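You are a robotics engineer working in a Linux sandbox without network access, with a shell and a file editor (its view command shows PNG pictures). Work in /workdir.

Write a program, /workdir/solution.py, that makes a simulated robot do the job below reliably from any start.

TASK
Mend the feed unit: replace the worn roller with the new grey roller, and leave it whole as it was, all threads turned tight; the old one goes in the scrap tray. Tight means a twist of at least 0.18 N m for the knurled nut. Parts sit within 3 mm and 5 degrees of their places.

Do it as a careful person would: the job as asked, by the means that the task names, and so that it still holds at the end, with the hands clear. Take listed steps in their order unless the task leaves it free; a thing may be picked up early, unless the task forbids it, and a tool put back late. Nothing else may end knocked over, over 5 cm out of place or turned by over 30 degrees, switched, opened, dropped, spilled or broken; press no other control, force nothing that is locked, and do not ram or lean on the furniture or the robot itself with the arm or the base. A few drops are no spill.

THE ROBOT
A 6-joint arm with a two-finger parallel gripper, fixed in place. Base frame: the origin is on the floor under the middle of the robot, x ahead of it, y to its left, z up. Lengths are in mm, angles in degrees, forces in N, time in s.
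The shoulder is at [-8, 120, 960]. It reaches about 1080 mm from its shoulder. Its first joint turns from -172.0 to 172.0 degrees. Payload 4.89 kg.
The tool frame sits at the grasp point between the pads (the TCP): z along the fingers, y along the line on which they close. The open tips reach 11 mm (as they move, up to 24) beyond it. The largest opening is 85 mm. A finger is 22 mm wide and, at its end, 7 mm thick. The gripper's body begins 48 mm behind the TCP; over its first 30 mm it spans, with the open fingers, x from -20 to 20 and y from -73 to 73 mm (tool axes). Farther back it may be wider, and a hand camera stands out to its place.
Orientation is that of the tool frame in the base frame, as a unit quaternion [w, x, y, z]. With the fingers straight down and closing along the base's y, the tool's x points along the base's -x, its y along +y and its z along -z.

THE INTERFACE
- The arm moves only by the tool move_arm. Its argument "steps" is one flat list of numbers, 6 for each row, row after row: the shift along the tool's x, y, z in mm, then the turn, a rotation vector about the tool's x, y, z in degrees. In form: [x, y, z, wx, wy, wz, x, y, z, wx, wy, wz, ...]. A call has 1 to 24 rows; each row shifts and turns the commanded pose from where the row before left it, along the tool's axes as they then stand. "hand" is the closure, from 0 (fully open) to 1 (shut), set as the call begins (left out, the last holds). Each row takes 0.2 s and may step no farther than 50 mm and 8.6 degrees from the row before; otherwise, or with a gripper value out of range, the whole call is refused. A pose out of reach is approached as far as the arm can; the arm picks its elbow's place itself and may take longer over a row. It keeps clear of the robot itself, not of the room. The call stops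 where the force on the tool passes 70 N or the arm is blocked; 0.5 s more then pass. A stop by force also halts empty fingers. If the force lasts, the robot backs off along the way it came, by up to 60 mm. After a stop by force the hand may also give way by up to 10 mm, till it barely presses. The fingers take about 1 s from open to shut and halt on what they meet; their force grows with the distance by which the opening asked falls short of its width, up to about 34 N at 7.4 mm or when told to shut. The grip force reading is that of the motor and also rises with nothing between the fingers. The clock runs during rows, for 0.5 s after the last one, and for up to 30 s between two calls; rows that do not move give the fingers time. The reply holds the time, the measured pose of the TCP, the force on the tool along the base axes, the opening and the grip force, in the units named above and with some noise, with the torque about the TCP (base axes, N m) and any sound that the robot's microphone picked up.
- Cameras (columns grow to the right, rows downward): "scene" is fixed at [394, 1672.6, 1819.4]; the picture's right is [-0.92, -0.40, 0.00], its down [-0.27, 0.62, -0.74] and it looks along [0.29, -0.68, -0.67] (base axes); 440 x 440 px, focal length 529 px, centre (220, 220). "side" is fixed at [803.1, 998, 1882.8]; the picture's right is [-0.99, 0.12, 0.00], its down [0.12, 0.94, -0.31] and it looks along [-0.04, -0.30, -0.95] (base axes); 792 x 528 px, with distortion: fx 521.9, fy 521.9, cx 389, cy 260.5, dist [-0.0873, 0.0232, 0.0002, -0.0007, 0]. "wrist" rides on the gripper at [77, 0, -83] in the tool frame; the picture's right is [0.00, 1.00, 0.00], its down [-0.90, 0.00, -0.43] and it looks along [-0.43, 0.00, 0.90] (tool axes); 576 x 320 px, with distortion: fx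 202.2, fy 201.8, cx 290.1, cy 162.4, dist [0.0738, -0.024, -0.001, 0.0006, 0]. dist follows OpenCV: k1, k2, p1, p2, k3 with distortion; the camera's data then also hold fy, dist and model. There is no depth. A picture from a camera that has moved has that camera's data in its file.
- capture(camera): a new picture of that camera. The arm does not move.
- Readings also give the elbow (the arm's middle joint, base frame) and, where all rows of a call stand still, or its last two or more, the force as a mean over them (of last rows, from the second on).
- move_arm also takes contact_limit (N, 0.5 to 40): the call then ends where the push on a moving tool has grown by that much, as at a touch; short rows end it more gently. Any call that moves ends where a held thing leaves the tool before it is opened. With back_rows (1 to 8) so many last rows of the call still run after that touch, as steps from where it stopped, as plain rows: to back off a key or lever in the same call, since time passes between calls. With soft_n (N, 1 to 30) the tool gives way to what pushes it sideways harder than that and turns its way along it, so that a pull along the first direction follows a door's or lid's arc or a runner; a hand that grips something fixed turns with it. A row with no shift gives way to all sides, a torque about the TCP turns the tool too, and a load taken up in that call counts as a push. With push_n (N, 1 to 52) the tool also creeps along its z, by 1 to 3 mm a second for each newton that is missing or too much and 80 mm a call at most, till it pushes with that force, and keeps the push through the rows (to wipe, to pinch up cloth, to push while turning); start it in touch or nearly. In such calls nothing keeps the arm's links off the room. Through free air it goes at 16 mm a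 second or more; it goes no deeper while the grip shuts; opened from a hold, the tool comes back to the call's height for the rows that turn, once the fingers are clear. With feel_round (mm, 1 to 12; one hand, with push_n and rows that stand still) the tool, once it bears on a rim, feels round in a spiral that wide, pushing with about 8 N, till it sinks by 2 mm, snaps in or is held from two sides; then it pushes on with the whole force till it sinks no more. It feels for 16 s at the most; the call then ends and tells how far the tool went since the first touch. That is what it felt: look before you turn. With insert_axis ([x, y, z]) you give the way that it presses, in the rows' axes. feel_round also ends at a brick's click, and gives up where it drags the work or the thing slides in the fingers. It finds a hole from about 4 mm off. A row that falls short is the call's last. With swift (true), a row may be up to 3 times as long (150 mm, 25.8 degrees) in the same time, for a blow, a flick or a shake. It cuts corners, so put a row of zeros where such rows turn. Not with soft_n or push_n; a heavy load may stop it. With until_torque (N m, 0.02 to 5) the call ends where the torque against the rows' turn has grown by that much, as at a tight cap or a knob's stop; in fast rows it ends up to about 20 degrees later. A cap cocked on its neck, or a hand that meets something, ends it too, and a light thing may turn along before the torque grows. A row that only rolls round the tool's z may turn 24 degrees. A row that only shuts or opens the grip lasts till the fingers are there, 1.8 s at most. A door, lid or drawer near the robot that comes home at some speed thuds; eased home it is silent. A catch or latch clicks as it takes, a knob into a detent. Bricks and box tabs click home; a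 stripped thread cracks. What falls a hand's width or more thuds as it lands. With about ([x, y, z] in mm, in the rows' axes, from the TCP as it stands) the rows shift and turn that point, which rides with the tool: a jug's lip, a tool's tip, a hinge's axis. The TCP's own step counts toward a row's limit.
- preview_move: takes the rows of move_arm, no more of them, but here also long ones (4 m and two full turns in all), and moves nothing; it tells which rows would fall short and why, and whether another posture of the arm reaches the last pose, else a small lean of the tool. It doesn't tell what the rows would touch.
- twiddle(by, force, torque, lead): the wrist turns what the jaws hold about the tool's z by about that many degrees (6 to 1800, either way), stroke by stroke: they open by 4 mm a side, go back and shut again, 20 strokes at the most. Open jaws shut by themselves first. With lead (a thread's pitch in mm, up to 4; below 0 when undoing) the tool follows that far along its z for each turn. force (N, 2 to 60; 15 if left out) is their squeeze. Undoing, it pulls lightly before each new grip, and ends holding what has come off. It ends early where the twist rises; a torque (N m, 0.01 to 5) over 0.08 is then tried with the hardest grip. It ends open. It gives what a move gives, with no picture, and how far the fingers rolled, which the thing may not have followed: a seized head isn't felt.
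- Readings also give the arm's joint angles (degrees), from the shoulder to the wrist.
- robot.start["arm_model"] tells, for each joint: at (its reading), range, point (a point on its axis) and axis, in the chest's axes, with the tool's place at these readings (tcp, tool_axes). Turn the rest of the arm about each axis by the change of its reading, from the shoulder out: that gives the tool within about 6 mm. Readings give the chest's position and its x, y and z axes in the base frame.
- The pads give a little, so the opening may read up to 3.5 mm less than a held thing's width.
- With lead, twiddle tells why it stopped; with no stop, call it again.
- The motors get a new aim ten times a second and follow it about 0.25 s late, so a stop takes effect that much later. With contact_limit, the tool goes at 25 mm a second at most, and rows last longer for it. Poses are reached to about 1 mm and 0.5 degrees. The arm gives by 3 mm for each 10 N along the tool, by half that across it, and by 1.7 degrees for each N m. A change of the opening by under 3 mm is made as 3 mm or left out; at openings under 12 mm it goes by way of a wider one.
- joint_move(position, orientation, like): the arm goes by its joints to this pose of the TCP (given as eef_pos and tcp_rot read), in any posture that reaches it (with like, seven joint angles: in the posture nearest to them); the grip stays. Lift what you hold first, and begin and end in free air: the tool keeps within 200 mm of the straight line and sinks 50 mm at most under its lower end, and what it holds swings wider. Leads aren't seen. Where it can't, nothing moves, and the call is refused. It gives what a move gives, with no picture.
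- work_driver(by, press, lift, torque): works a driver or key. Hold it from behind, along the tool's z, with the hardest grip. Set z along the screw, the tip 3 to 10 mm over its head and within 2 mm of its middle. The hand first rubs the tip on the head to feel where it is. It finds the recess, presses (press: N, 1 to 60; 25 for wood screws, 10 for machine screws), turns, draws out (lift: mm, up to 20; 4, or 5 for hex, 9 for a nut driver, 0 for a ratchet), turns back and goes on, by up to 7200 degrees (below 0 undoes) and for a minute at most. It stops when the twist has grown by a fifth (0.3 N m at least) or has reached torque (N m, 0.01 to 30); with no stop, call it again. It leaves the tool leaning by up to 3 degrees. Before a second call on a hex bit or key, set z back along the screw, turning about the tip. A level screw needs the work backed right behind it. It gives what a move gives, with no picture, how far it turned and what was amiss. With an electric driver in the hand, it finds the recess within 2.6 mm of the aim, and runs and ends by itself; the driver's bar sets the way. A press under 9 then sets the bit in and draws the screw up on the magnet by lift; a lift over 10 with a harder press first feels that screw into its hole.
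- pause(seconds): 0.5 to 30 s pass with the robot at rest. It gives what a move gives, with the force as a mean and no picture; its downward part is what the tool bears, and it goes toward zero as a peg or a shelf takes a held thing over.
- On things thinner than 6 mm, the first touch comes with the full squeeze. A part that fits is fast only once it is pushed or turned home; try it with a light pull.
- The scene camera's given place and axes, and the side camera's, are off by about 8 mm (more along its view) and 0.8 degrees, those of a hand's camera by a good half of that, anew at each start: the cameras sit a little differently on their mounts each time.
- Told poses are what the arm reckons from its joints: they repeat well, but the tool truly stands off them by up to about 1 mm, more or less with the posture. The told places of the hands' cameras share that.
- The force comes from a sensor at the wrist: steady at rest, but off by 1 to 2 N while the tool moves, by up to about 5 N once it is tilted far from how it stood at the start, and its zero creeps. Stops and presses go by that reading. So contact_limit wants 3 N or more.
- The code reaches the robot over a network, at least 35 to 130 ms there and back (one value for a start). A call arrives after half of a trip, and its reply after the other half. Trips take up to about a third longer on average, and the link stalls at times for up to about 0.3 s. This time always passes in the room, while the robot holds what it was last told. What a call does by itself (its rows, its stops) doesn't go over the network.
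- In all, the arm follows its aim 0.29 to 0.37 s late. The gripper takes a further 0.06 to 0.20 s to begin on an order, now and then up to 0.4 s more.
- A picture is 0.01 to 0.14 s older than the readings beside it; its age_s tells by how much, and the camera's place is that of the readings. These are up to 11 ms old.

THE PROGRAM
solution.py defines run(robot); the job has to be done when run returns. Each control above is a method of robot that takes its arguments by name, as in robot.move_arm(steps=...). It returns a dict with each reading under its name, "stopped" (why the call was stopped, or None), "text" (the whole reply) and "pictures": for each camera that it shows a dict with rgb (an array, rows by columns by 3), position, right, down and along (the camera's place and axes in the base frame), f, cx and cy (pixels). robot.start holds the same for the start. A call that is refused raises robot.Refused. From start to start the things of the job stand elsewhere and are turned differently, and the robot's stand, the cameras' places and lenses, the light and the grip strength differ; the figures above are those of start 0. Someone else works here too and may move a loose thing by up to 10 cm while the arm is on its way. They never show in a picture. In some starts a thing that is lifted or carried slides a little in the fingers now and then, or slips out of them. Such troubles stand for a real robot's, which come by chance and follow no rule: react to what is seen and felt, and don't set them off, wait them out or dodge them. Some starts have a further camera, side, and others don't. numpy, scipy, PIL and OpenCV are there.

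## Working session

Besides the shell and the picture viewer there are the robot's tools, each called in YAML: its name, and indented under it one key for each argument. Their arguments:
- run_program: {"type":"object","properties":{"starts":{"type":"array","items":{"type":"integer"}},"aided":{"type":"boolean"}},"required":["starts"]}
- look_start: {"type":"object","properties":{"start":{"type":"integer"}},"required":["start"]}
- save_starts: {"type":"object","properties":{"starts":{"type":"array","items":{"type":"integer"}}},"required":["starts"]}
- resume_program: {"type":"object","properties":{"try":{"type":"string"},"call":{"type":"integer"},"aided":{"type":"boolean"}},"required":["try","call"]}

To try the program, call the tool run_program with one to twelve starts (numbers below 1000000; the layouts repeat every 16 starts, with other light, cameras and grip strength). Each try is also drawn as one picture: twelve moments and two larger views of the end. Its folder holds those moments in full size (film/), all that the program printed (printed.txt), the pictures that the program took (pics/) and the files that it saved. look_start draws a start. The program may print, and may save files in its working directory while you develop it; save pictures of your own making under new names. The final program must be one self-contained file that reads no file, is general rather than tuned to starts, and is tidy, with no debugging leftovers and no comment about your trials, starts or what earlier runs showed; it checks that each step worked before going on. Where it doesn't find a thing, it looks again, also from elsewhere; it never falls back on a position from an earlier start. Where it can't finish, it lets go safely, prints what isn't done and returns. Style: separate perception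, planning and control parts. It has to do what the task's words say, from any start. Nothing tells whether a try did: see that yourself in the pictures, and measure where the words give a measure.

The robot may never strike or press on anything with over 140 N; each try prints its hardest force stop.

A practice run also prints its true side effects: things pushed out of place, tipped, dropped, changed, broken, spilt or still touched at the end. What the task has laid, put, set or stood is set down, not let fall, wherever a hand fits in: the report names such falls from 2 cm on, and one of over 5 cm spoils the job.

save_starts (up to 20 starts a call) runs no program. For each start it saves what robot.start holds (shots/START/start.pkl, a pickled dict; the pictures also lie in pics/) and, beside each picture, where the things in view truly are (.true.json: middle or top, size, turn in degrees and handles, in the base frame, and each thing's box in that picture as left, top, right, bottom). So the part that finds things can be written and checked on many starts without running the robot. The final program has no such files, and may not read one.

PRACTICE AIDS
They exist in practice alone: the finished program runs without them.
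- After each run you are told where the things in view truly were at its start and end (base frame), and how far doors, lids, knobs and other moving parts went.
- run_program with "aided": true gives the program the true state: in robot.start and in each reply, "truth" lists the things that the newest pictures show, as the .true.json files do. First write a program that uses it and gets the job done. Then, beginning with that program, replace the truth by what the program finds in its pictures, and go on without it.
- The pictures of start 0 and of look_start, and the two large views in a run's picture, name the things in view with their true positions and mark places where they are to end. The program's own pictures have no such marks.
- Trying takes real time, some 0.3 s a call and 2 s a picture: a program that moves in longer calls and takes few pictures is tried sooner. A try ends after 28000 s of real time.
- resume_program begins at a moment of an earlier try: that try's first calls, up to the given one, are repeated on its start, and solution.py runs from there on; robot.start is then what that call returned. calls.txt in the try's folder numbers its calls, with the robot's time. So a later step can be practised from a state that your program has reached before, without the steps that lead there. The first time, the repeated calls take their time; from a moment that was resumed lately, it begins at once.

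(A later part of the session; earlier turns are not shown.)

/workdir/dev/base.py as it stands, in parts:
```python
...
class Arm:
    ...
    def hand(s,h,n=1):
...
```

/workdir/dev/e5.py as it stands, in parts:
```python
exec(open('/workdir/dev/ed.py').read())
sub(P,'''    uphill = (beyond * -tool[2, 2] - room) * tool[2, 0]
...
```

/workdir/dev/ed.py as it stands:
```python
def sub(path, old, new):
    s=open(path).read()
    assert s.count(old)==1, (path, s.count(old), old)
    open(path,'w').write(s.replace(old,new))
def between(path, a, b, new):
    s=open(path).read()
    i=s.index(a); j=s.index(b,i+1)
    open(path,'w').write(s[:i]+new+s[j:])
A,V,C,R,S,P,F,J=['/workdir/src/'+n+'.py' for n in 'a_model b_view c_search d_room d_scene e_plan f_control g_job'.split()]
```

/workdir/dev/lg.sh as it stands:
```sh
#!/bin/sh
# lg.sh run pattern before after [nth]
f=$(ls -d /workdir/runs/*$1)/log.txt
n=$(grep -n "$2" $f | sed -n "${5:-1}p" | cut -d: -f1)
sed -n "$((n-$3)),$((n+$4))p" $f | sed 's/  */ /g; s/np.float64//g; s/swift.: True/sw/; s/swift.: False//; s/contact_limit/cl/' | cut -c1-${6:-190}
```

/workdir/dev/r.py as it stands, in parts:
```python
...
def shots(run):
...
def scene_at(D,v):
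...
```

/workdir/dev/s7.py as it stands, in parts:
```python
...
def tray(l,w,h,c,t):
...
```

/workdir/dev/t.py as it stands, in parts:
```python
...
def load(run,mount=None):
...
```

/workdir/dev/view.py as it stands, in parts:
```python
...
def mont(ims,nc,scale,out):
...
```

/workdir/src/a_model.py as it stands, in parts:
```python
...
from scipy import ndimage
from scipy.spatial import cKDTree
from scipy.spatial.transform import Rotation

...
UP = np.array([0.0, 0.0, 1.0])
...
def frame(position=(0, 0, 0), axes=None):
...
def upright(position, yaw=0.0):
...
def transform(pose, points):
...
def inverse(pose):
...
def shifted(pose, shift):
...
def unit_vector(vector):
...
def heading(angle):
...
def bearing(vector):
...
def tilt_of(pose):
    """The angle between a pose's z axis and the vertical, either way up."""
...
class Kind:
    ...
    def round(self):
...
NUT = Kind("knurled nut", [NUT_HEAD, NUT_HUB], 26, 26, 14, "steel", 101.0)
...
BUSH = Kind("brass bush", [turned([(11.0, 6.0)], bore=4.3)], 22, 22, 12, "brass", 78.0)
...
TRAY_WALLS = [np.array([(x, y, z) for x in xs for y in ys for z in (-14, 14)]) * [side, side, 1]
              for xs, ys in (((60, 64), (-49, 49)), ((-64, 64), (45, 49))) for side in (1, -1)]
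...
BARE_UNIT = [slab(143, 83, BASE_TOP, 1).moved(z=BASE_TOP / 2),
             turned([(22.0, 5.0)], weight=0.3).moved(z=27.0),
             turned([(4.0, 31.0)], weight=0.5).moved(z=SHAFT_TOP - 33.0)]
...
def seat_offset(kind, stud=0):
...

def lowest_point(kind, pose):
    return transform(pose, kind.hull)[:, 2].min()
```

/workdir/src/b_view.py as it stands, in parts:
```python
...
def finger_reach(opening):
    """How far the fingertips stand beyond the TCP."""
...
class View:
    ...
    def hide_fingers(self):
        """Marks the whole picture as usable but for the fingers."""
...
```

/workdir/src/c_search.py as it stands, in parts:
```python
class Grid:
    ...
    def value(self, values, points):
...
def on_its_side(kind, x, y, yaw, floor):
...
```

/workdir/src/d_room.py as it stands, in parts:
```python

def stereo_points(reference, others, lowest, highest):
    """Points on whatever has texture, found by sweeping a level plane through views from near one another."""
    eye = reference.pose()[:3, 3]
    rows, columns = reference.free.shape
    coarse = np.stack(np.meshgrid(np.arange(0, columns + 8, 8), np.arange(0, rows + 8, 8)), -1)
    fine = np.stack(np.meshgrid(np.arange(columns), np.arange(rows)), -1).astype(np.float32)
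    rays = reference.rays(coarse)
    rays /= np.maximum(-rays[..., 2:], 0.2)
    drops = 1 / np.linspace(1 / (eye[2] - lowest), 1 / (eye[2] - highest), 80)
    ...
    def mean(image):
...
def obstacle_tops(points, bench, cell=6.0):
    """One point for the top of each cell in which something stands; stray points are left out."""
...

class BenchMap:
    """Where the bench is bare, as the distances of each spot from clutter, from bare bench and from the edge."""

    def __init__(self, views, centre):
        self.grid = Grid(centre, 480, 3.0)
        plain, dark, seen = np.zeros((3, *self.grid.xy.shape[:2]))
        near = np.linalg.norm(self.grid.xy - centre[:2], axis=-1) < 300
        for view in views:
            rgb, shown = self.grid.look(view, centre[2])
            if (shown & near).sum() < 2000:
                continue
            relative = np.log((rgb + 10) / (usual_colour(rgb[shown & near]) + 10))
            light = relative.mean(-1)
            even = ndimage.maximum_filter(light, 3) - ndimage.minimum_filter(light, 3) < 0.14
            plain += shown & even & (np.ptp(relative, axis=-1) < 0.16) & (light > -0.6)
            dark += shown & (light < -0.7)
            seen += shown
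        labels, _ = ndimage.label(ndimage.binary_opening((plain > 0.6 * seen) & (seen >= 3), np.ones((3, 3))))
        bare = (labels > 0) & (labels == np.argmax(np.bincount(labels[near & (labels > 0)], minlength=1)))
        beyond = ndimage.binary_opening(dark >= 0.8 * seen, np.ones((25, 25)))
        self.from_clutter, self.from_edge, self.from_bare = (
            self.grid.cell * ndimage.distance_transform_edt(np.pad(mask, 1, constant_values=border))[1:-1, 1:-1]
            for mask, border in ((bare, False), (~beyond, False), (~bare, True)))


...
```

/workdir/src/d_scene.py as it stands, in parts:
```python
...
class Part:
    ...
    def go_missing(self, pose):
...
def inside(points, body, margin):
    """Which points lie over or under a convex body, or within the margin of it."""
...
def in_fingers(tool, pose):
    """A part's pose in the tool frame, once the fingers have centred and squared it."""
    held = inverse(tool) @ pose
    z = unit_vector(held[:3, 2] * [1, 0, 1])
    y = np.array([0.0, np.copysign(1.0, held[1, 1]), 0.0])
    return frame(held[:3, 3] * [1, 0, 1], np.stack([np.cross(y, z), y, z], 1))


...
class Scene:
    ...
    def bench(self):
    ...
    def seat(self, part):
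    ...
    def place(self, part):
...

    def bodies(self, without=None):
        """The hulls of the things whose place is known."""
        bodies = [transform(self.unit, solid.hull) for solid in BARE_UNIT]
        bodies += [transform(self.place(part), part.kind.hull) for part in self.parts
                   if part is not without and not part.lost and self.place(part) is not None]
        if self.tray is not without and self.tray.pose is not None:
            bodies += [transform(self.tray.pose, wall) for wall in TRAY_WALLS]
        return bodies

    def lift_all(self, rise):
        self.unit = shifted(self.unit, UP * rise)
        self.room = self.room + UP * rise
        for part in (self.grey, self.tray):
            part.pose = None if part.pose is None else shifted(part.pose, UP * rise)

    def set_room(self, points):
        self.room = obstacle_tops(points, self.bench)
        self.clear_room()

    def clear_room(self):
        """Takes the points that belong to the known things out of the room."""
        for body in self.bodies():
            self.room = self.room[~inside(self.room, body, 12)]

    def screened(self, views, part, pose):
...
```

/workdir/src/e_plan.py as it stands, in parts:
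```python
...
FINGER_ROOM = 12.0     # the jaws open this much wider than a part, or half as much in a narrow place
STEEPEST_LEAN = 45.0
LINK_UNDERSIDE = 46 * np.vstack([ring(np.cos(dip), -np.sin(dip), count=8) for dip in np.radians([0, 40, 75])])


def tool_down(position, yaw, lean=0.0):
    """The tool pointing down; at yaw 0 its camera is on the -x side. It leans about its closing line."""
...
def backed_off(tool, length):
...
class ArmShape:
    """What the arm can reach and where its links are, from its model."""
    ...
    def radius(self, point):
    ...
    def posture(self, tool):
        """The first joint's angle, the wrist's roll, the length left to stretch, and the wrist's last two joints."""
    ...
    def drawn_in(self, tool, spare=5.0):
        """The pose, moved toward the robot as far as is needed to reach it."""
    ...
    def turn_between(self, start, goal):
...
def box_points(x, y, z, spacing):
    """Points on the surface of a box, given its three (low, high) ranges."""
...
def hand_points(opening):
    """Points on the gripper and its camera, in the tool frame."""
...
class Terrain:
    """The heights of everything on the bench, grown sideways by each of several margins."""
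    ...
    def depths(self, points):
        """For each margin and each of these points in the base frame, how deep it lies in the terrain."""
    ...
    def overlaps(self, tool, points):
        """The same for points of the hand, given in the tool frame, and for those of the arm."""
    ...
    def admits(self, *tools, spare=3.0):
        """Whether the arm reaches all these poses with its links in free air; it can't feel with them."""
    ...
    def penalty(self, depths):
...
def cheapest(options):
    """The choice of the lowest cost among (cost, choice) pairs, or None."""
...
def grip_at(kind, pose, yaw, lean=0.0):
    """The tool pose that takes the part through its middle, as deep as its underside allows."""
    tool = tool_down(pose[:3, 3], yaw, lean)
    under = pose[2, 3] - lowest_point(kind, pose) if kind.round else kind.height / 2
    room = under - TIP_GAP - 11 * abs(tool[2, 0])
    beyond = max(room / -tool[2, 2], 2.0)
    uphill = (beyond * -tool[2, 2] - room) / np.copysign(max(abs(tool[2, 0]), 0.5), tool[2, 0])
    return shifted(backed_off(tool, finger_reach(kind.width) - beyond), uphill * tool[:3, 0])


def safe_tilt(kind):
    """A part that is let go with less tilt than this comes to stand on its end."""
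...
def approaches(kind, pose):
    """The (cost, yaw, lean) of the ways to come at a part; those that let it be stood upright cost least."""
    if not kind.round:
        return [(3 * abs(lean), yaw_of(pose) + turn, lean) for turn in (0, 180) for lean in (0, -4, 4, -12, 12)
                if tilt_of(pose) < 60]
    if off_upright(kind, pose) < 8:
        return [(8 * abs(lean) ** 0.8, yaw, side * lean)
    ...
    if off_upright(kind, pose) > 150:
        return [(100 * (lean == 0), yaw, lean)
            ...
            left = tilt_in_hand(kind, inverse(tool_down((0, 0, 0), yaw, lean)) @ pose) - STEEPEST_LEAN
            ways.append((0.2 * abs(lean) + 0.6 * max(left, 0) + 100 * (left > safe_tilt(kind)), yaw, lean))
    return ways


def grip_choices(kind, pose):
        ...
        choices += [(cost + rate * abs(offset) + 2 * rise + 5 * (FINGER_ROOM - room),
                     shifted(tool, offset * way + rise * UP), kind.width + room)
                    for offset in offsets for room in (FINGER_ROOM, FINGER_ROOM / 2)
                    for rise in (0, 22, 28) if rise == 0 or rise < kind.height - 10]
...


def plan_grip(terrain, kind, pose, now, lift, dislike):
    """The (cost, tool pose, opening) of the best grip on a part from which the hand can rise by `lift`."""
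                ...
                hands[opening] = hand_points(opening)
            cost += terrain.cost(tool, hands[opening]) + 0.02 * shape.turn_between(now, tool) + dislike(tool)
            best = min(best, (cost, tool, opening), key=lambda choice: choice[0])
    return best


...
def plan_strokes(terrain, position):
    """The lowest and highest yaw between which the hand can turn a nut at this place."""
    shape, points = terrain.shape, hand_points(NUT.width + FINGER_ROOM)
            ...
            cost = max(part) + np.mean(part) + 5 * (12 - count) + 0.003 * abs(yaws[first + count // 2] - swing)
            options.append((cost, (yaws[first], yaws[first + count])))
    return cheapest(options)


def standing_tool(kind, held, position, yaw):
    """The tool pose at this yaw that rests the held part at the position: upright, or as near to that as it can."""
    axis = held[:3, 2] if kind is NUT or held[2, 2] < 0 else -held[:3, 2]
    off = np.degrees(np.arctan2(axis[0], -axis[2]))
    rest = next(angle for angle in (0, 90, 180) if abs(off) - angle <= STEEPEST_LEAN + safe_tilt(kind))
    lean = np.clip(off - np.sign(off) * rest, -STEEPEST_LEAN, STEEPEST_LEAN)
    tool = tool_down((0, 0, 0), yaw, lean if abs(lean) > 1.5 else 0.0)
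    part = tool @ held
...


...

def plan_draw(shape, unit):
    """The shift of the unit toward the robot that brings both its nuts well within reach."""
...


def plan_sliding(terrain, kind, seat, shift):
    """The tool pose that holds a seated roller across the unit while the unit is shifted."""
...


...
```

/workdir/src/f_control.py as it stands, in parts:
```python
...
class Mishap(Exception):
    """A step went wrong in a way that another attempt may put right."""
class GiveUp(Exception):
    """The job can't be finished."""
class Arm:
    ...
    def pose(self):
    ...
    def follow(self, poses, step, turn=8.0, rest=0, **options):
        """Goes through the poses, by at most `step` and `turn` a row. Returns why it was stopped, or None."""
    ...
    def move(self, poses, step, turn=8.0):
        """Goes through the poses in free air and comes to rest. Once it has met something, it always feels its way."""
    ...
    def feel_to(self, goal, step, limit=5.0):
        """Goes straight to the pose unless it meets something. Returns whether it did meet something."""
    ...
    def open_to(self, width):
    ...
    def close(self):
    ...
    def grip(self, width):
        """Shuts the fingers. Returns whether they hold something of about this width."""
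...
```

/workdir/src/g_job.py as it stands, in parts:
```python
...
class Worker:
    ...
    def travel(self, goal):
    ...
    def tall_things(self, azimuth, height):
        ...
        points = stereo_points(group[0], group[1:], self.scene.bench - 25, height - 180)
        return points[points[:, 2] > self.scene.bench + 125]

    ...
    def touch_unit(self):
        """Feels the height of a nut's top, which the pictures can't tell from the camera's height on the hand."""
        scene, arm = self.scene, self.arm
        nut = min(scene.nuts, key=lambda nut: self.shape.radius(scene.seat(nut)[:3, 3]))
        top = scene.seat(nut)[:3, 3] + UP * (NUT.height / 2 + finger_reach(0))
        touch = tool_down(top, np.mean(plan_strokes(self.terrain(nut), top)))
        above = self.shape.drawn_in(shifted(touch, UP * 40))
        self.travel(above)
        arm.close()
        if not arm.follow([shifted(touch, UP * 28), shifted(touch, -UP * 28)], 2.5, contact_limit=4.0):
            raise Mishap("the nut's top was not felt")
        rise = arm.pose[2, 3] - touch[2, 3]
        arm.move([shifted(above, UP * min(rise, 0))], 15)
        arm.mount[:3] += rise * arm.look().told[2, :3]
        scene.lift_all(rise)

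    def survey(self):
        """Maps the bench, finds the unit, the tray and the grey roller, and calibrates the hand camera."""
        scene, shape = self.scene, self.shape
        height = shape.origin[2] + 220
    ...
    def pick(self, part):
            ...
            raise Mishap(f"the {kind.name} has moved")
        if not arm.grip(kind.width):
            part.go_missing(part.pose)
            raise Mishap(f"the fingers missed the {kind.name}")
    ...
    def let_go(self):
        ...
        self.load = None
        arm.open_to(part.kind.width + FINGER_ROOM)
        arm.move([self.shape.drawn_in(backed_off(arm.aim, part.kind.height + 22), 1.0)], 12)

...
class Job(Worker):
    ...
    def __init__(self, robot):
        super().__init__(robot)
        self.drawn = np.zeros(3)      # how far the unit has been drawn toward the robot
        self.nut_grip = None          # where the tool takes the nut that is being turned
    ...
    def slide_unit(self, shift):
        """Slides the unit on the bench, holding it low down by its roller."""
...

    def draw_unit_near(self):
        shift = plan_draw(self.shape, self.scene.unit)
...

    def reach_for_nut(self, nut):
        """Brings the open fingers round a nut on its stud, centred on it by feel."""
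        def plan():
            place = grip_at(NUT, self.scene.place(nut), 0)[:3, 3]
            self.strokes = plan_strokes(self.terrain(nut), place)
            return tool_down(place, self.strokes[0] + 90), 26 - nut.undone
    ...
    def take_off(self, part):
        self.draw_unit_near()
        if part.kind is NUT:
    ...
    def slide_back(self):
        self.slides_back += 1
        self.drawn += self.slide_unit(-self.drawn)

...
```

```bash
cd /workdir && for f in runs/01[5-9]*/log.txt; do echo -n "$(basename $(dirname $f)) "; grep -A5 -m1 "> touch_unit" $f | tail -3 | sed 's/.*} \[\([^]]*\)\] \(y[-0-9]*\) .* F \[[^,]*,[^,]*,\([^]]*\)\].*/\1 \2 F\3;/' | tr '\n' ' ' | awk '{print $4,$6, "|", $7,$8,$9,$10,$12,"|",$18}'; done; dev/lg.sh 019_start36 "> reach_for_nut" 0 22 1 150
```

```text
015_start23 y68 0.2; | 806.7, -152.6, 912.4 y68 0.6; | -0.4;
015_start24 y111 -0.1; | 629.9, 580.4, 911.8 y111 0.6; | -0.5;
015_start27 y31 -1.0; | 682.7, 535.3, 911.6 y31 0.4; | -1.1;
015_start29 y42 0.3; | 583.2, 652.1, 911.1 y42 0.8; | 0.1;
015_start32 y31 -0.2; | 613.3, 485.7, 912.2 y31 0.6; | -0.2;
015_start36 y156 0.2; | 548.4, 525.3, 912.0 y156 0.8; | -0.2;
016_start33 y42 -0.2; | 435.3, 511.2, 912.2 y42 0.3; | -0.4;
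016_start34 y33 0.0; | 640.8, 541.8, 911.8 y33 0.6; | -1.0;
016_start35 y29 0.6; | 584.8, 446.8, 912.2 y29 1.5; | -0.1;
016_start41 y24 0.1; | 680.1, 427.1, 912.0 y24 0.9; | 0.0;
016_start42 y39 0.4; | 588.1, 604.9, 910.7 y39 0.6; | 0.1;
016_start44 y43 0.1; | 576.2, 657.0, 912.0 y43 1.0; | -0.5;
016_start46 y27 0.0; | 675.7, 458.7, 911.7 y27 0.6; | -0.6;
016_start47 y27 0.0; | 657.8, 460.7, 911.3 y27 1.5; | -0.4;
017_start33 y42 -0.1; | 435.5, 512.1, 912.1 y42 0.9; | -0.6;
017_start34 y33 -0.2; | 640.4, 542.1, 911.7 y33 0.9; | 0.1;
017_start37 y41 -0.2; | 583.7, 640.5, 912.4 y41 1.2; | -0.5;
017_start38 y36 -0.7; | 664.4, 613.3, 911.9 y36 0.5; | -0.7;
017_start39 y68 0.4; | 807.1, -153.0, 912.3 y68 1.7; | -0.1;
017_start41 y24 0.0; | 679.5, 427.6, 912.0 y24 1.2; | -0.1;
017_start42 y39 0.3; | 587.8, 604.8, 910.7 y39 0.6; | -0.5;
017_start46 y27 -0.7; | 675.5, 458.1, 911.6 y27 0.7; | -0.6;
019_start32 y31 -0.3; | 614.6, 485.3, 912.4 y31 0.6; | -0.2;
019_start33 y41 -0.8; | 435.1, 511.1, 912.2 y41 0.5; | -0.6;
019_start36 y156 -0.1; | 548.0, 526.4, 916.2 y157 0.1; | -1.3;
019_start37 y41 -0.2; | 583.3, 639.8, 912.1 y41 1.4; | -0.3;
019_start39 y68 0.4; | 806.4, -153.2, 912.2 y68 1.2; | 0.0;
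019_start41 y24 0.0; | 680.2, 427.3, 912.1 y24 0.8; | -0.2;
019_start42 y39 0.0; | 587.9, 604.9, 910.7 y39 0.6; | -0.6;
019_start43 y31 -0.8; | 682.7, 536.2, 912.1 y31 0.6; | -0.2;
 55 77.0 > reach_for_nut knurled nut-1
 56 87.3 . 1 {'hand': 0.58} [548.3, 526.4, 955.9] y156 t0.3 F [-0.1, 0.4, -1.4] Mz -0.01 o 36.0 
 56 87.3 > hover_over 
 56 87.3 > travel 
 57 90.3 . 11 {'sw} [637.3, 472.9, 929.8] y29 t0.1 F [0.4, 1.0, 0.4] Mz 0.01 o 36.0 
 58 90.3 = track_unit True [592.7 499.1 784.3 y149.1 t0.0] err [-0.3 -0.9 4.3] yaw -31.0 tilt 0 0.63/224 0.47/238 cpu 0.1
 58 90.3 > descend 
 59 92.3 . 6 {'cl': 5.0} [637.0, 473.0, 903.4] y29 t0.1 F [0.0, 0.3, 0.5] Mz 0.01 o 36.0 
 60 93.3 . 1 [638.0, 471.7, 903.5] y29 t0.0 F [-0.4, 0.0, 0.7] Mz 0.01 o 36.0 
 61 94.2 . 1 [636.8, 472.0, 903.3] y29 t0.0 F [-0.5, 1.0, 0.5] Mz 0.01 o 36.0 
 62 95.5 . 1 {'hand': 1.0} [637.0, 472.9, 903.5] y29 t0.0 F [-0.4, 1.5, 0.5] Mz -0.01 o 26.0 
 63 96.8 . 1 {'hand': 0.58} [637.0, 472.9, 903.5] y29 t0.0 F [-0.3, 0.6, 0.3] Mz 0.01 o 35.6 
 64 98.7 . 6 {'sw} [637.0, 472.5, 903.6] y-61 t0.1 F [0.5, 0.6, 0.0] Mz -0.01 o 35.6 
 65 100.2 . 1 {'hand': 1.0} [637.4, 472.7, 903.7] y-61 t0.0 F [2.1, 1.8, 0.1] Mz -0.01 o 26.0 
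 66 102.5 . 8 [637.2, 473.0, 904.3] y119 t0.3 F [2.0, 4.0, -0.4] Mz -0.03 o 26.0 
 67 103.8 . 1 {'hand': 0.58} [636.9, 472.5, 903.9] y119 t0.3 F [0.1, 0.0, -0.4] Mz -0.01 o 35.6 
 68 106.5 . 10 {'sw} [636.8, 472.6, 903.9] y-61 t0.1 F [0.6, 0.7, -0.7] Mz -0.01 o 35.6 
 69 108.0 . 1 {'hand': 1.0} [637.4, 472.9, 904.2] y-61 t0.1 F [0.9, 0.8, -0.4] Mz -0.01 o 26.0 
 70 110.3 . 8 [637.3, 472.9, 904.6] y119 t0.1 F [0.3, 0.2, -0.1] Mz -0.02 o 26.0 
 71 111.6 . 1 {'hand': 0.58} [637.3, 472.9, 904.6] y119 t0.1 F [0.4, 0.3, -0.3] Mz 0.01 o 35.6 
 72 114.3 . 10 {'sw} [637.3, 473.0, 904.5] y-61 t0.3 F [0.3, -0.2, -0.9] Mz 0.0 o 35.6 
 73 115.8 . 1 {'hand': 1.0} [637.3, 473.0, 904.7] y-61 t0.3 F [0.7, 0.1, -0.3] Mz -0.01 o 26.0 
 74 118.1 . 8 [637.2, 472.8, 905.0] y119 t0.3 F [0.4, 0.3, -0.1] Mz -0.03 o 26.0 
```

```bash
cd /workdir && cat > dev/l1.py <<'E'
exec(open('/workdir/dev/r.py').read())
for run in sys.argv[1:]:
    D=pickle.load(open(glob.glob(f'/workdir/runs/*{run}')[-1]+'/dev.pkl','rb')); last=None; out=[]
    for s in D['shots']:
        for t in s['truth'] or []:
            if t['name']=='feed unit leaflet':
                k=(*t['centre'],t['yaw'])
                if last is None: L=upright(np.array(t['centre'])*[1,1,0]+[0,0,780],t['yaw'])
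                if k!=last: out.append((s['n'],k[0],k[1],k[3])); last=k
    p=transform(inverse(L),D['room']); p=p[(abs(p[:,0])<240)&(abs(p[:,1])<120)]
    f=np.polyfit(p[p[:,2]>40,2],p[p[:,2]>40,1],1); hi=p[p[:,2]>200]
    print(run,out,'y=%.2f z+%.0f'%tuple(f),'top %.0f'%p[:,2].max(),'x high',hi[:,0].min(initial=0).round(),hi[:,0].max(initial=0).round(),'x all',p[:,0].max().round(), 'z at end',p[p[:,0]>170,2].max().round())
E
python dev/l1.py 013_start16 015_start32 015_start36 019_start32 019_start36 019_start39 019_start41 017_start34 017_start39 019_start42 019_start43
```

```text
013_start16 [(5, 359.0, 768.0, -47.0)] y=0.59 z+-104 top 261 x high 0.0 214.0 x all 233.0 z at end 261.0
015_start32 [(7, 359.0, 768.0, -47.0)] y=0.56 z+-98 top 236 x high -67.0 205.0 x all 215.0 z at end 223.0
015_start36 [(5, 339.0, 680.0, -46.0), (40, 344.0, 685.0, -44.0), (217, 338.0, 672.0, -35.0), (223, 326.0, 651.0, -41.0), (528, 333.0, 677.0, -34.0)] y=0.59 z+-102 top 267 x high -45.0 213.0 x all 239.0 z at end 267.0
019_start32 [(6, 359.0, 768.0, -47.0), (243, 366.0, 783.0, -43.0), (245, 365.0, 781.0, -44.0), (247, 352.0, 761.0, -50.0), (257, 353.0, 763.0, -49.0), (279, 338.0, 799.0, -41.0)] y=0.56 z+-99 top 262 x high -135.0 210.0 x all 234.0 z at end 227.0
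019_start36 [(4, 339.0, 680.0, -46.0), (55, 344.0, 685.0, -44.0), (243, 337.0, 671.0, -35.0), (264, 334.0, 664.0, -37.0)] y=0.57 z+-100 top 269 x high -91.0 213.0 x all 231.0 z at end 269.0
019_start39 [(4, 679.0, 116.0, -90.0)] y=0.55 z+-100 top 267 x high -107.0 212.0 x all 236.0 z at end 243.0
019_start41 [(4, 342.0, 684.0, -46.0)] y=0.59 z+-105 top 267 x high -61.0 213.0 x all 222.0 z at end 267.0
017_start34 [(18, 365.0, 845.0, -49.0), (203, 352.0, 829.0, -54.0), (205, 360.0, 865.0, -46.0), (207, 380.0, 873.0, -41.0), (209, 366.0, 882.0, -41.0), (211, 331.0, 886.0, -45.0), (213, 323.0, 884.0, -47.0)] y=0.61 z+-105 top 185 x high 0.0 0.0 x all 227.0 z at end 152.0
017_start39 [(4, 679.0, 116.0, -90.0)] y=0.57 z+-100 top 258 x high -8.0 212.0 x all 240.0 z at end 247.0
019_start42 [(292, 320.0, 793.0, -44.0), (551, 338.0, 801.0, -40.0)] y=0.56 z+-100 top 256 x high -108.0 206.0 x all 215.0 z at end 228.0
019_start43 [(187, 391.0, 841.0, -45.0)] y=0.59 z+-104 top 247 x high -103.0 199.0 x all 219.0 z at end 229.0
```

```bash
cd /workdir && python - <<'E'
exec(open('dev/ed.py').read())
# ---- flat faces
sub(R,'''class BenchMap:''','''def boards(tops, bench):
    """Points all over the large, steep, flat faces among the tall things, whose blank margins give no points."""
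    tall = tops[tops[:, 2] > bench + TALL]
    near = cKDTree(tall).sparse_distance_matrix(cKDTree(tall), 30.0)
    count, labels = connected_components(near, directed=False)
    faces = [tall[:0]]
    for group in (tall[labels == label] for label in range(count) if np.sum(labels == label) > 100):
        flat = group
        for tolerance in (30, 15, 10, 10):
            middle = flat.mean(0)
            normal = np.linalg.eigh(np.cov(flat.T))[1][:, 0]
            flat = group[np.abs((group - middle) @ normal) < tolerance]
        if len(flat) > 0.8 * len(group) and abs(normal[2]) < 0.8:
            level = unit_vector(np.cross(UP, normal))
            rising = np.cross(normal, level)
            along, up = (flat - middle) @ level, (flat - middle) @ rising
            steps = np.meshgrid(np.arange(along.min(), along.max() + 2, 4.0),
                                np.arange((bench - middle[2]) / rising[2], up.max() + 20, 4.0))
            faces.append(middle + np.outer(steps[0], level) + np.outer(steps[1], rising))
    return np.vstack(faces)


class BenchMap:''')
sub(R,'''def stereo_points(''','''TALL = 125.0      # higher than the unit


def stereo_points(''')
sub(A,'''from scipy.spatial import cKDTree
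''','''from scipy.sparse.csgraph import connected_components
from scipy.spatial import cKDTree
''')
sub(J,'self.scene.bench + 125]','self.scene.bench + TALL]')
sub(S,'''        self.room = obstacle_tops(points, self.bench)
        self.clear_room()
''','''        self.room = obstacle_tops(points, self.bench)
        self.room = np.vstack([self.room, boards(self.room, self.bench)])
        self.clear_room()
''')
between(S,'''    def bodies(self, without=None):''','''    def lift_all(''','''    def loose_bodies(self, without=None):
        """The hulls of the things off the unit whose place is known."""
        bodies = [transform(part.pose, part.kind.hull) for part in self.parts
                  if part is not without and not (part.fitted or part.lost or part.pose is None)]
        if self.tray is not without and self.tray.pose is not None:
            bodies += [transform(self.tray.pose, wall) for wall in TRAY_WALLS]
        return bodies

    def bodies(self, without=None):
        """The hulls of all things whose place is known."""
        bodies = [transform(self.unit, solid.hull) for solid in BARE_UNIT]
        bodies += [transform(self.place(part), part.kind.hull) for part in self.parts
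                   if part.fitted and part is not without]
        return bodies + self.loose_bodies(without)

''')
sub(S,'''            self.room = self.room[~inside(self.room, body, 12)]
''','''            self.room = self.room[~inside(self.room, body, 12) | (self.room[:, 2] > self.bench + TALL)]
''')
# ---- strokes with their cost, touch, shift of the unit
sub(P,'''    """The lowest and highest yaw between which the hand can turn a nut at this place."""''',
'''    """The (cost, (lowest yaw, highest yaw)) of the best strokes with which to turn a nut at this place."""''')
sub(P,'''            options.append((cost, (yaws[first], yaws[first + count])))
    return cheapest(options)
''','''            options.append((cost, (yaws[first], yaws[first + count])))
    return min(options)


def plan_touch(terrain, tops, now):
    """The tool pose in which the shut fingers touch one of these points, with most room for the hand."""
    points = hand_points(0)
    tools = [tool_down(top + UP * finger_reach(0), yaw) for top in tops for yaw in range(0, 360, 15)]
    return cheapest([(terrain.cost(shifted(tool, UP * 8), points) + 0.01 * terrain.shape.turn_between(now, tool)
                      + 0.02 * terrain.shape.radius(tool[:3, 3]), tool) for tool in tools if terrain.admits(tool)])
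''')
between(P,'''def plan_draw(''','''def plan_sliding(''','''def plan_unit_shift(terrain, bench, unit, so_far):
    """The shift of the unit, often none, that brings both its nuts within reach and gives room to turn them."""
    shape, base = terrain.shape, transform(unit, box_points((-72, 72), (-42, 42), (2, 2), 8))
    grips = [grip_at(NUT, unit @ seat_offset(NUT, stud), 0) for stud in (-1, 1)]
    shifts = [np.zeros(3)] + [length * heading(angle) for length in range(6, 46, 3) for angle in range(0, 360, 15)]
    best = (np.inf, None)
    for shift in shifts:
        cost, spare = (25 + np.linalg.norm(shift), 8) if shift.any() else (0, 3)
        if (cost < best[0] and (not shift.any() or np.linalg.norm(so_far + shift) < FARTHEST_SHIFT)
                and all(shape.posture(shifted(grip, shift + UP * 28))[2] >= spare for grip in grips)):
            if shift.any():
                cost += max(terrain.penalty(terrain.depths(base + share * shift)) for share in (0.5, 1.0))
                cost += 5 * max(0, 12 - bench.grid.value(bench.from_edge, base + shift).min())
            if cost < best[0]:
                cost += sum(plan_strokes(terrain, grip[:3, 3] + shift)[0] for grip in grips)
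                best = min(best, (cost, shift), key=lambda option: option[0])
    return best[1]


''')
sub(P,'''STEEPEST_LEAN = 45.0
''','''STEEPEST_LEAN = 45.0
FARTHEST_SHIFT = 46.0  # the unit is slid no farther than this from its place
''')
between(J,'''        scene, arm = self.scene, self.arm
        nut = min(scene.nuts, key''','''        arm.mount[:3] +=''','''        scene, arm = self.scene, self.arm
        touch = plan_touch(self.terrain(), [scene.seat(nut)[:3, 3] + UP * NUT.height / 2 for nut in scene.nuts], arm.aim)
        if touch is None:
            raise GiveUp("the feed unit is out of reach")
        above = self.shape.drawn_in(shifted(touch, UP * 40))
        self.travel(above)
        arm.close()
        arm.move([shifted(touch, UP * 28)], 10)
        rises = []
        while len(rises) < 2 or abs(rises[-1] - rises[-2]) > 0.6:
            if len(rises) > 4 or not arm.feel_to(shifted(touch, -UP * 28), 2.5, 4.0):
                raise Mishap("the nut's top was not felt")
            rises.append(arm.pose[2, 3] - touch[2, 3])
            arm.follow([shifted(touch, UP * (rises[-1] + 8))], 8.0)
        rise = np.mean(rises[-2:])
        arm.move([shifted(above, UP * min(rise, 0))], 15)
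''')
between(J,'''    def draw_unit_near(self):''','''    def reach_for_nut(''','''    def make_room(self):
        """Slides the unit a little where a nut is out of reach or too near to something."""
        scene = self.scene
        if scene.worn.fitted or scene.grey.fitted:
            terrain = Terrain(self.shape, scene.unit[:3, 3], scene.room[scene.room[:, 2] > scene.bench + 35],
                              scene.loose_bodies())
            shift = plan_unit_shift(terrain, scene.map, scene.unit, self.shift)
            if shift is None:
                raise GiveUp("the feed unit is out of reach")
            if shift.any():
                self.shift += self.slide_unit(shift)

''')
s=open(J).read()
s=s.replace('self.draw_unit_near()','self.make_room()').replace('self.drawn = np.zeros(3)      # how far the unit has been drawn toward the robot','self.shift = np.zeros(3)      # how far the unit has been slid from its place').replace('self.drawn ','self.shift ').replace('self.drawn)','self.shift)')
s=s.replace('self.strokes = plan_strokes(','_, self.strokes = plan_strokes(')
open(J,'w').write(s)
E
grep -n "drawn\b" src/*.py; awk 'length>120{print FILENAME": "FNR}' src/*.py
cat > dev/k2.py <<'E'
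exec(open('/workdir/dev/r.py').read())
for run in sys.argv[1:]:
    D,V=shots(run); v=[v for v in V.values() if 'touch' in v.tag][0]; v2=[v for v in V.values() if 'unscrew' in v.tag or 'slide' in v.tag][0]; sc=scene_at(D,v2); sh=ArmShape(D['start'])
    t0=time.time(); b=boards(sc.room,sc.bench); t1=time.time()
    L=[t for s in D['shots'] for t in s['truth'] or [] if t['name']=='feed unit leaflet']
    txt=''
    if L and len(b):
        p=transform(inverse(upright(np.array(L[0]['centre'])*[1,1,0]+[0,0,780],L[0]['yaw'])),b); txt='%s %s'%(p.min(0).round(),p.max(0).round())
    sc.room=np.vstack([sc.room,b]); sc.clear_room()
    T=Terrain(sh,sc.unit[:3,3],sc.room[sc.room[:,2]>sc.bench+35],sc.loose_bodies())
    S=lambda s:[(round(c),round(y[1]-y[0])) for c,y in (plan_strokes(T,grip_at(NUT,sc.seat(n),0)[:3,3]+s) for n in sc.nuts)]
    t2=time.time(); s=plan_unit_shift(T,sc.map,sc.unit,np.zeros(3)); t3=time.time()
    TT=Terrain(sh,sc.unit[:3,3],sc.room,sc.bodies()); tc=plan_touch(TT,[sc.seat(n)[:3,3]+UP*7 for n in sc.nuts],v.tool)
    print(run,len(b),txt,'%.2f'%(t1-t0),'stay',S(0),'shift',s.round(),S(s),'%.1fs'%(t3-t2),'touch',tc[:3,3].round(),round(TT.cost(shifted(tc,UP*8),hand_points(0))))
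E
python dev/k2.py 019_start32 019_start33 019_start36 019_start37 019_start39 019_start41 019_start42 019_start43 017_start34 017_start38 017_start46 015_start24 015_start29 016_start35 016_start44 016_start47
```

```text
src/g_job.py: 99
019_start32 7626 [-153. -108.    1.] [216.  62. 278.] 0.01 stay [(0, 180), (712, 60)] shift [ 12. -21.   0.] [(0, 180), (4, 180)] 2.7s touch [615. 485. 912.] 0
019_start33 6314  0.02 stay [(0, 180), (0, 180)] shift [0. 0. 0.] [(0, 180), (0, 180)] 0.0s touch [435. 511. 912.] 0
019_start36 6806 [-111. -108.    4.] [215.  65. 285.] 0.02 stay [(0, 180), (1542, 60)] shift [ 43. -12.   0.] [(0, 180), (17, 180)] 4.1s touch [637. 473. 916.] 0
019_start37 6885 [-121. -108.    0.] [215.  59. 273.] 0.01 stay [(0, 180), (0, 180)] shift [-19. -19.   0.] [(0, 180), (0, 180)] 0.0s touch [584. 640. 912.] 0
019_start39 8798 [-209. -109.    0.] [212.  61. 283.] 0.02 stay [(0, 180), (13, 150)] shift [0. 0. 0.] [(0, 180), (13, 150)] 0.0s touch [ 807. -154.  912.] 0
019_start41 8148 [-169. -111.    0.] [216.  64. 284.] 0.03 stay [(0, 180), (0, 180)] shift [0. 0. 0.] [(0, 180), (0, 180)] 0.0s touch [680. 427. 912.] 0
019_start42 6561 [-107. -110.   -1.] [214.  57. 272.] 0.01 stay [(0, 180), (0, 180)] shift [0. 0. 0.] [(0, 180), (0, 180)] 0.0s touch [588. 605. 911.] 0
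019_start43 4345 [ -11. -112.    0.] [207.  57. 264.] 0.01 stay [(0, 180), (0, 180)] shift [0. 0. 0.] [(0, 180), (0, 180)] 0.0s touch [683. 536. 912.] 0
017_start34 4200 [ -62. -111.   -0.] [216.  19. 199.] 0.00 stay [(0, 180), (2, 180)] shift [0. 0. 0.] [(0, 180), (2, 180)] 0.0s touch [641. 542. 912.] 0
017_start38 8964 [-217. -105.    0.] [213.  65. 283.] 0.01 stay [(0, 180), (0, 180)] shift [-5. -3.  0.] [(0, 180), (0, 180)] 0.0s touch [664. 614. 912.] 0
017_start46 0  0.00 stay [(0, 180), (0, 180)] shift [0. 0. 0.] [(0, 180), (0, 180)] 0.0s touch [676. 459. 912.] 0
015_start24 5832 [ -69. -106.   -0.] [215.  59. 274.] 0.01 stay [(0, 180), (0, 180)] shift [-14. -23.   0.] [(0, 180), (0, 180)] 0.1s touch [630. 580. 912.] 0
015_start29 5850  0.01 stay [(0, 180), (0, 180)] shift [-12.  -3.   0.] [(0, 180), (0, 180)] 0.0s touch [583. 652. 911.] 0
016_start35 3984 [  24. -110.    0.] [214.  63. 280.] 0.01 stay [(0, 180), (0, 180)] shift [0. 0. 0.] [(0, 180), (0, 180)] 0.0s touch [585. 447. 912.] 0
016_start44 5146 [-115. -106.    0.] [214.  21. 210.] 0.01 stay [(0, 180), (0, 180)] shift [0. 0. 0.] [(0, 180), (0, 180)] 0.0s touch [576. 657. 912.] 0
016_start47 4067 [  21. -106.   -1.] [217.  65. 282.] 0.01 stay [(0, 180), (0, 180)] shift [0. 0. 0.] [(0, 180), (0, 180)] 0.0s touch [658. 462. 911.] 0
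```

```bash
cd /workdir && python - <<'E'
exec(open('dev/ed.py').read())
sub(A,'''def lowest_point(''','''def by_its_ends(held):
    """Whether fingers close on the flat ends of a part that has this pose in the tool frame."""
    return abs(held[1, 2]) > 0.7


def grip_width(kind, held):
    return kind.height if by_its_ends(held) else kind.width


def lowest_point(''')
sub(S,'''    z = unit_vector(held[:3, 2] * [1, 0, 1])
    y = np.array([0.0, np.copysign(1.0, held[1, 1]), 0.0])
''','''    z = unit_vector(held[:3, 2] * ([0, 1, 0] if by_its_ends(held) else [1, 0, 1]))
    y = np.array([1.0, 0.0, 0.0] if by_its_ends(held) else [0.0, np.copysign(1.0, held[1, 1]), 0.0])
''')
sub(P,'''    return shifted(backed_off(tool, finger_reach(kind.width) - beyond), uphill * tool[:3, 0])
''','''    reach = finger_reach(grip_width(kind, inverse(tool) @ pose))
    return shifted(backed_off(tool, reach - beyond), uphill * tool[:3, 0])
''')
sub(P,'''            ways.append((0.2 * abs(lean) + 0.6 * max(left, 0) + 100 * (left > safe_tilt(kind)), yaw, lean))
''','''            ways.append((0.2 * abs(lean) + 0.6 * max(left, 0) + 100 * (left > safe_tilt(kind)), yaw, lean))
            if tilt_of(pose) > 80:
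                ways.append((0.2 * abs(lean) + 130, yaw + 90, lean))
''')
sub(P,'''                     shifted(tool, offset * way + rise * UP), kind.width + room)
''','''                     shifted(tool, offset * way + rise * UP), grip_width(kind, inverse(tool) @ pose) + room)
''')
sub(P,'''            cost += terrain.cost(tool, hands[opening]) + 0.02 * shape.turn_between(now, tool) + dislike(tool)
            best = min(best, (cost, tool, opening), key=lambda choice: choice[0])
''','''            cost += terrain.cost(tool, hands[opening]) + 0.02 * shape.turn_between(now, tool) + dislike(tool)
            if cost < best[0] and terrain.overlaps(backed_off(tool, lift), hands[opening])[1].max() < 0:
                best = (cost, tool, opening)
''')
sub(P,'''    off = np.degrees(np.arctan2(axis[0], -axis[2]))
''','''    off = 0.0 if by_its_ends(held) else np.degrees(np.arctan2(axis[0], -axis[2]))
''')
sub(J,'''        if not arm.grip(kind.width):
            part.go_missing(part.pose)''','''        if not arm.grip(grip_width(kind, inverse(tool) @ part.pose)):
            part.go_missing(part.pose)''')
sub(J,'''        arm.open_to(part.kind.width + FINGER_ROOM)
        arm.move([self.shape.drawn_in(backed_off''','''        arm.open_to(grip_width(part.kind, self.held) + FINGER_ROOM)
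        arm.move([self.shape.drawn_in(backed_off''')
sub(J,'''        touch = plan_touch(self.terrain(), [scene.seat(nut)[:3, 3] + UP * NUT.height / 2 for nut in scene.nuts], arm.aim)
''','''        tops = [scene.seat(nut)[:3, 3] + UP * NUT.height / 2 for nut in scene.nuts]
        touch = plan_touch(self.terrain(), tops, arm.aim)
''')
E
cat > dev/k3.py <<'E'
exec(open('/workdir/dev/r.py').read())
def pp(P): return None if P is None else '[%.0f %.0f %.1f y%.0f t%.0f]'%(*P[:3,3],bearing(-P[:3,0]),tilt_of(P))
ims=[]
for run,n0,n1,pose in (('019_start37',219,240,(867,550,12)),('019_start41',266,279,(841,560,-137))):
    D,V=shots(run); L=[v for v in V.values() if n0<=v.n<=n1 and 'search' in v.tag]; print([(v.n,v.tool[:3,3].round().tolist()) for v in L])
    L=L[3:6]; sc=scene_at(D,list(V.values())[-1]); sh=ArmShape(D['start'])
    t0=time.time(); P=np.vstack([stereo_points(L[i],L[:i]+L[i+1:],sc.bench-25,sc.bench+130) for i in range(3)]); print(len(P),time.time()-t0)
    new=obstacle_tops(P,sc.bench); c=np.array(pose[:2])
    for room in (sc.room,new):
        im=np.full((400,400,3),255,np.uint8); px=lambda p:(int(200-(p[1]-c[1])*1.3),int(200-(p[0]-c[0])*1.3))
        for p in sc.map.grid.xy[sc.map.from_bare==0]: cv2.circle(im,px(p),1,(215,215,215),-1)
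        for p in room[np.argsort(room[:,2])]:
            h=(p[2]-780)/120; cv2.circle(im,px(p),3,(int(255*min(1,h)),0,int(255*max(0,1-h))),-1)
        cv2.circle(im,px(c),14,(0,160,0),1); ims.append(im)
    ims.append(cv2.resize(L[1].rgb[:,128:448],(400,400)))
    part=sc.bush; part.pose=on_its_side(BUSH,*pose,sc.bench); part.lost=False; part.fitted=False
    for room in (sc.room,np.vstack([sc.room,new])):
        sc.room=room; sc.clear_room(); T=Terrain(sh,sc.unit[:3,3],sc.room,sc.bodies(part)); t0=time.time()
        c,tool,o=plan_grip(T,BUSH,part.pose,L[0].tool,37,lambda t:0); print(run,c,pp(tool),o,time.time()-t0)
mont(ims,3,1,'dev/v.png')
E
python dev/k3.py
```

```text
[(225, [570.0, 599.0, 1000.0]), (227, [569.0, 599.0, 1000.0]), (229, [569.0, 599.0, 1000.0]), (231, [699.0, 488.0, 1000.0]), (233, [699.0, 488.0, 1000.0]), (235, [699.0, 488.0, 1000.0]), (237, [806.0, 509.0, 863.0]), (239, [806.0, 509.0, 863.0])]
10302 4.735446453094482
019_start37 135.7862997556155 [863 549 808.1 y12 t15] 24.0 0.04091811180114746
019_start37 486.4262997556155 [863 549 808.1 y12 t15] 24.0 0.13338923454284668
[(268, [706.0, 475.0, 1000.0]), (270, [706.0, 475.0, 1000.0]), (272, [706.0, 475.0, 1000.0]), (274, [795.0, 526.0, 863.0]), (276, [795.0, 527.0, 864.0]), (278, [795.0, 527.0, 864.0])]
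6862 4.551145792007446
019_start41 240.84305419574133 [829 549 808.1 y-137 t35] 18.0 0.13077402114868164
019_start41 inf None None 0.14298391342163086
```

View /workdir/dev/v.png

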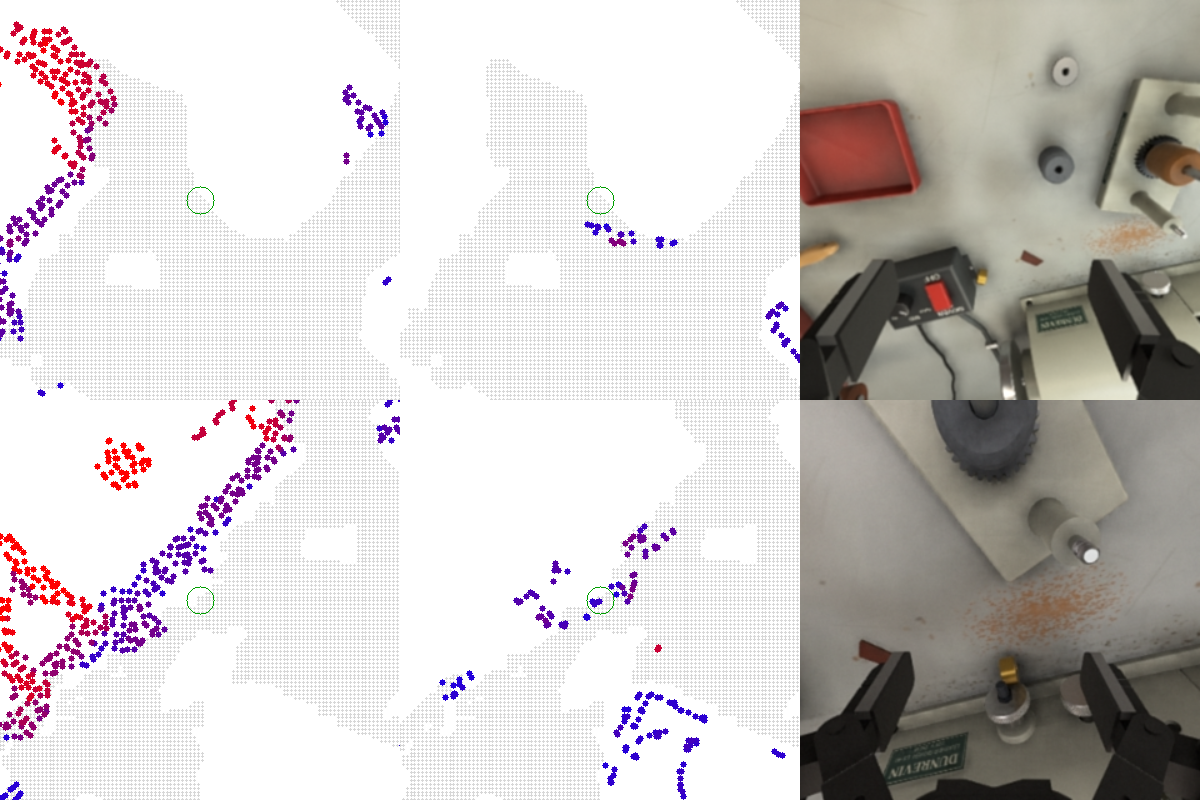

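```bash
cd /workdir && python - <<'E'
exec(open('dev/ed.py').read())
sub(R,'''        beyond = ndimage.binary_opening(dark >= 0.8 * seen, np.ones((25, 25)))
''','''        beyond = ndimage.binary_opening(dark >= 0.8 * seen, np.ones((25, 25)))
        patches = ndimage.binary_opening(ndimage.binary_closing((dark > 0.6 * seen) & (seen > 0)), np.ones((9, 9)))
        labels, _ = ndimage.label(patches)
        self.dark_spots = self.grid.xy[patches & (np.bincount(labels.ravel())[labels] * self.grid.cell ** 2 < 200 ** 2)]
''')
E
cat > dev/k4.py <<'E'
exec(open('/workdir/dev/r.py').read())
ims=[]
for run in sys.argv[1:]:
    D,V=shots(run); L=list(V.values()); v=[v for v in L if 'survey' not in v.tag][0]; u=v.s['unit']
    views=L[:12]
    for w in views: w.mount=v.mount; w.hide_fingers()
    m=BenchMap(views,u[:3,3]); room=D['room']
    im=np.full((400,400,3),255,np.uint8); px=lambda p:(int(200-(p[1]-u[1,3])/3),int(200-(p[0]-u[0,3])/3))
    for p in m.grid.xy[m.from_bare==0]: cv2.circle(im,px(p),0,(215,215,215),-1)
    for p in m.dark_spots: cv2.circle(im,px(p),0,(0,170,0),-1)
    for p in room[np.argsort(room[:,2])]:
        h=(p[2]-780)/280; cv2.circle(im,px(p),0,(int(255*min(1,h)),0,int(255*max(0,1-h))),-1)
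    for s in D['shots']:
        for t in s['truth'] or []:
            if t['name'] in('skiver switch','speed dial'): cv2.circle(im,px(t['centre']),3,(0,0,0),1)
    cv2.putText(im,run,(4,14),0,0.5,(0,0,0)); cv2.rectangle(im,(0,0),(399,399),(0,0,0)); ims.append(im)
mont(ims,4,1,'dev/v.png')
E
python dev/k4.py 019_start32 019_start33 019_start36 019_start37 019_start39 019_start41 019_start42 019_start43
```

```text
(no output)
```

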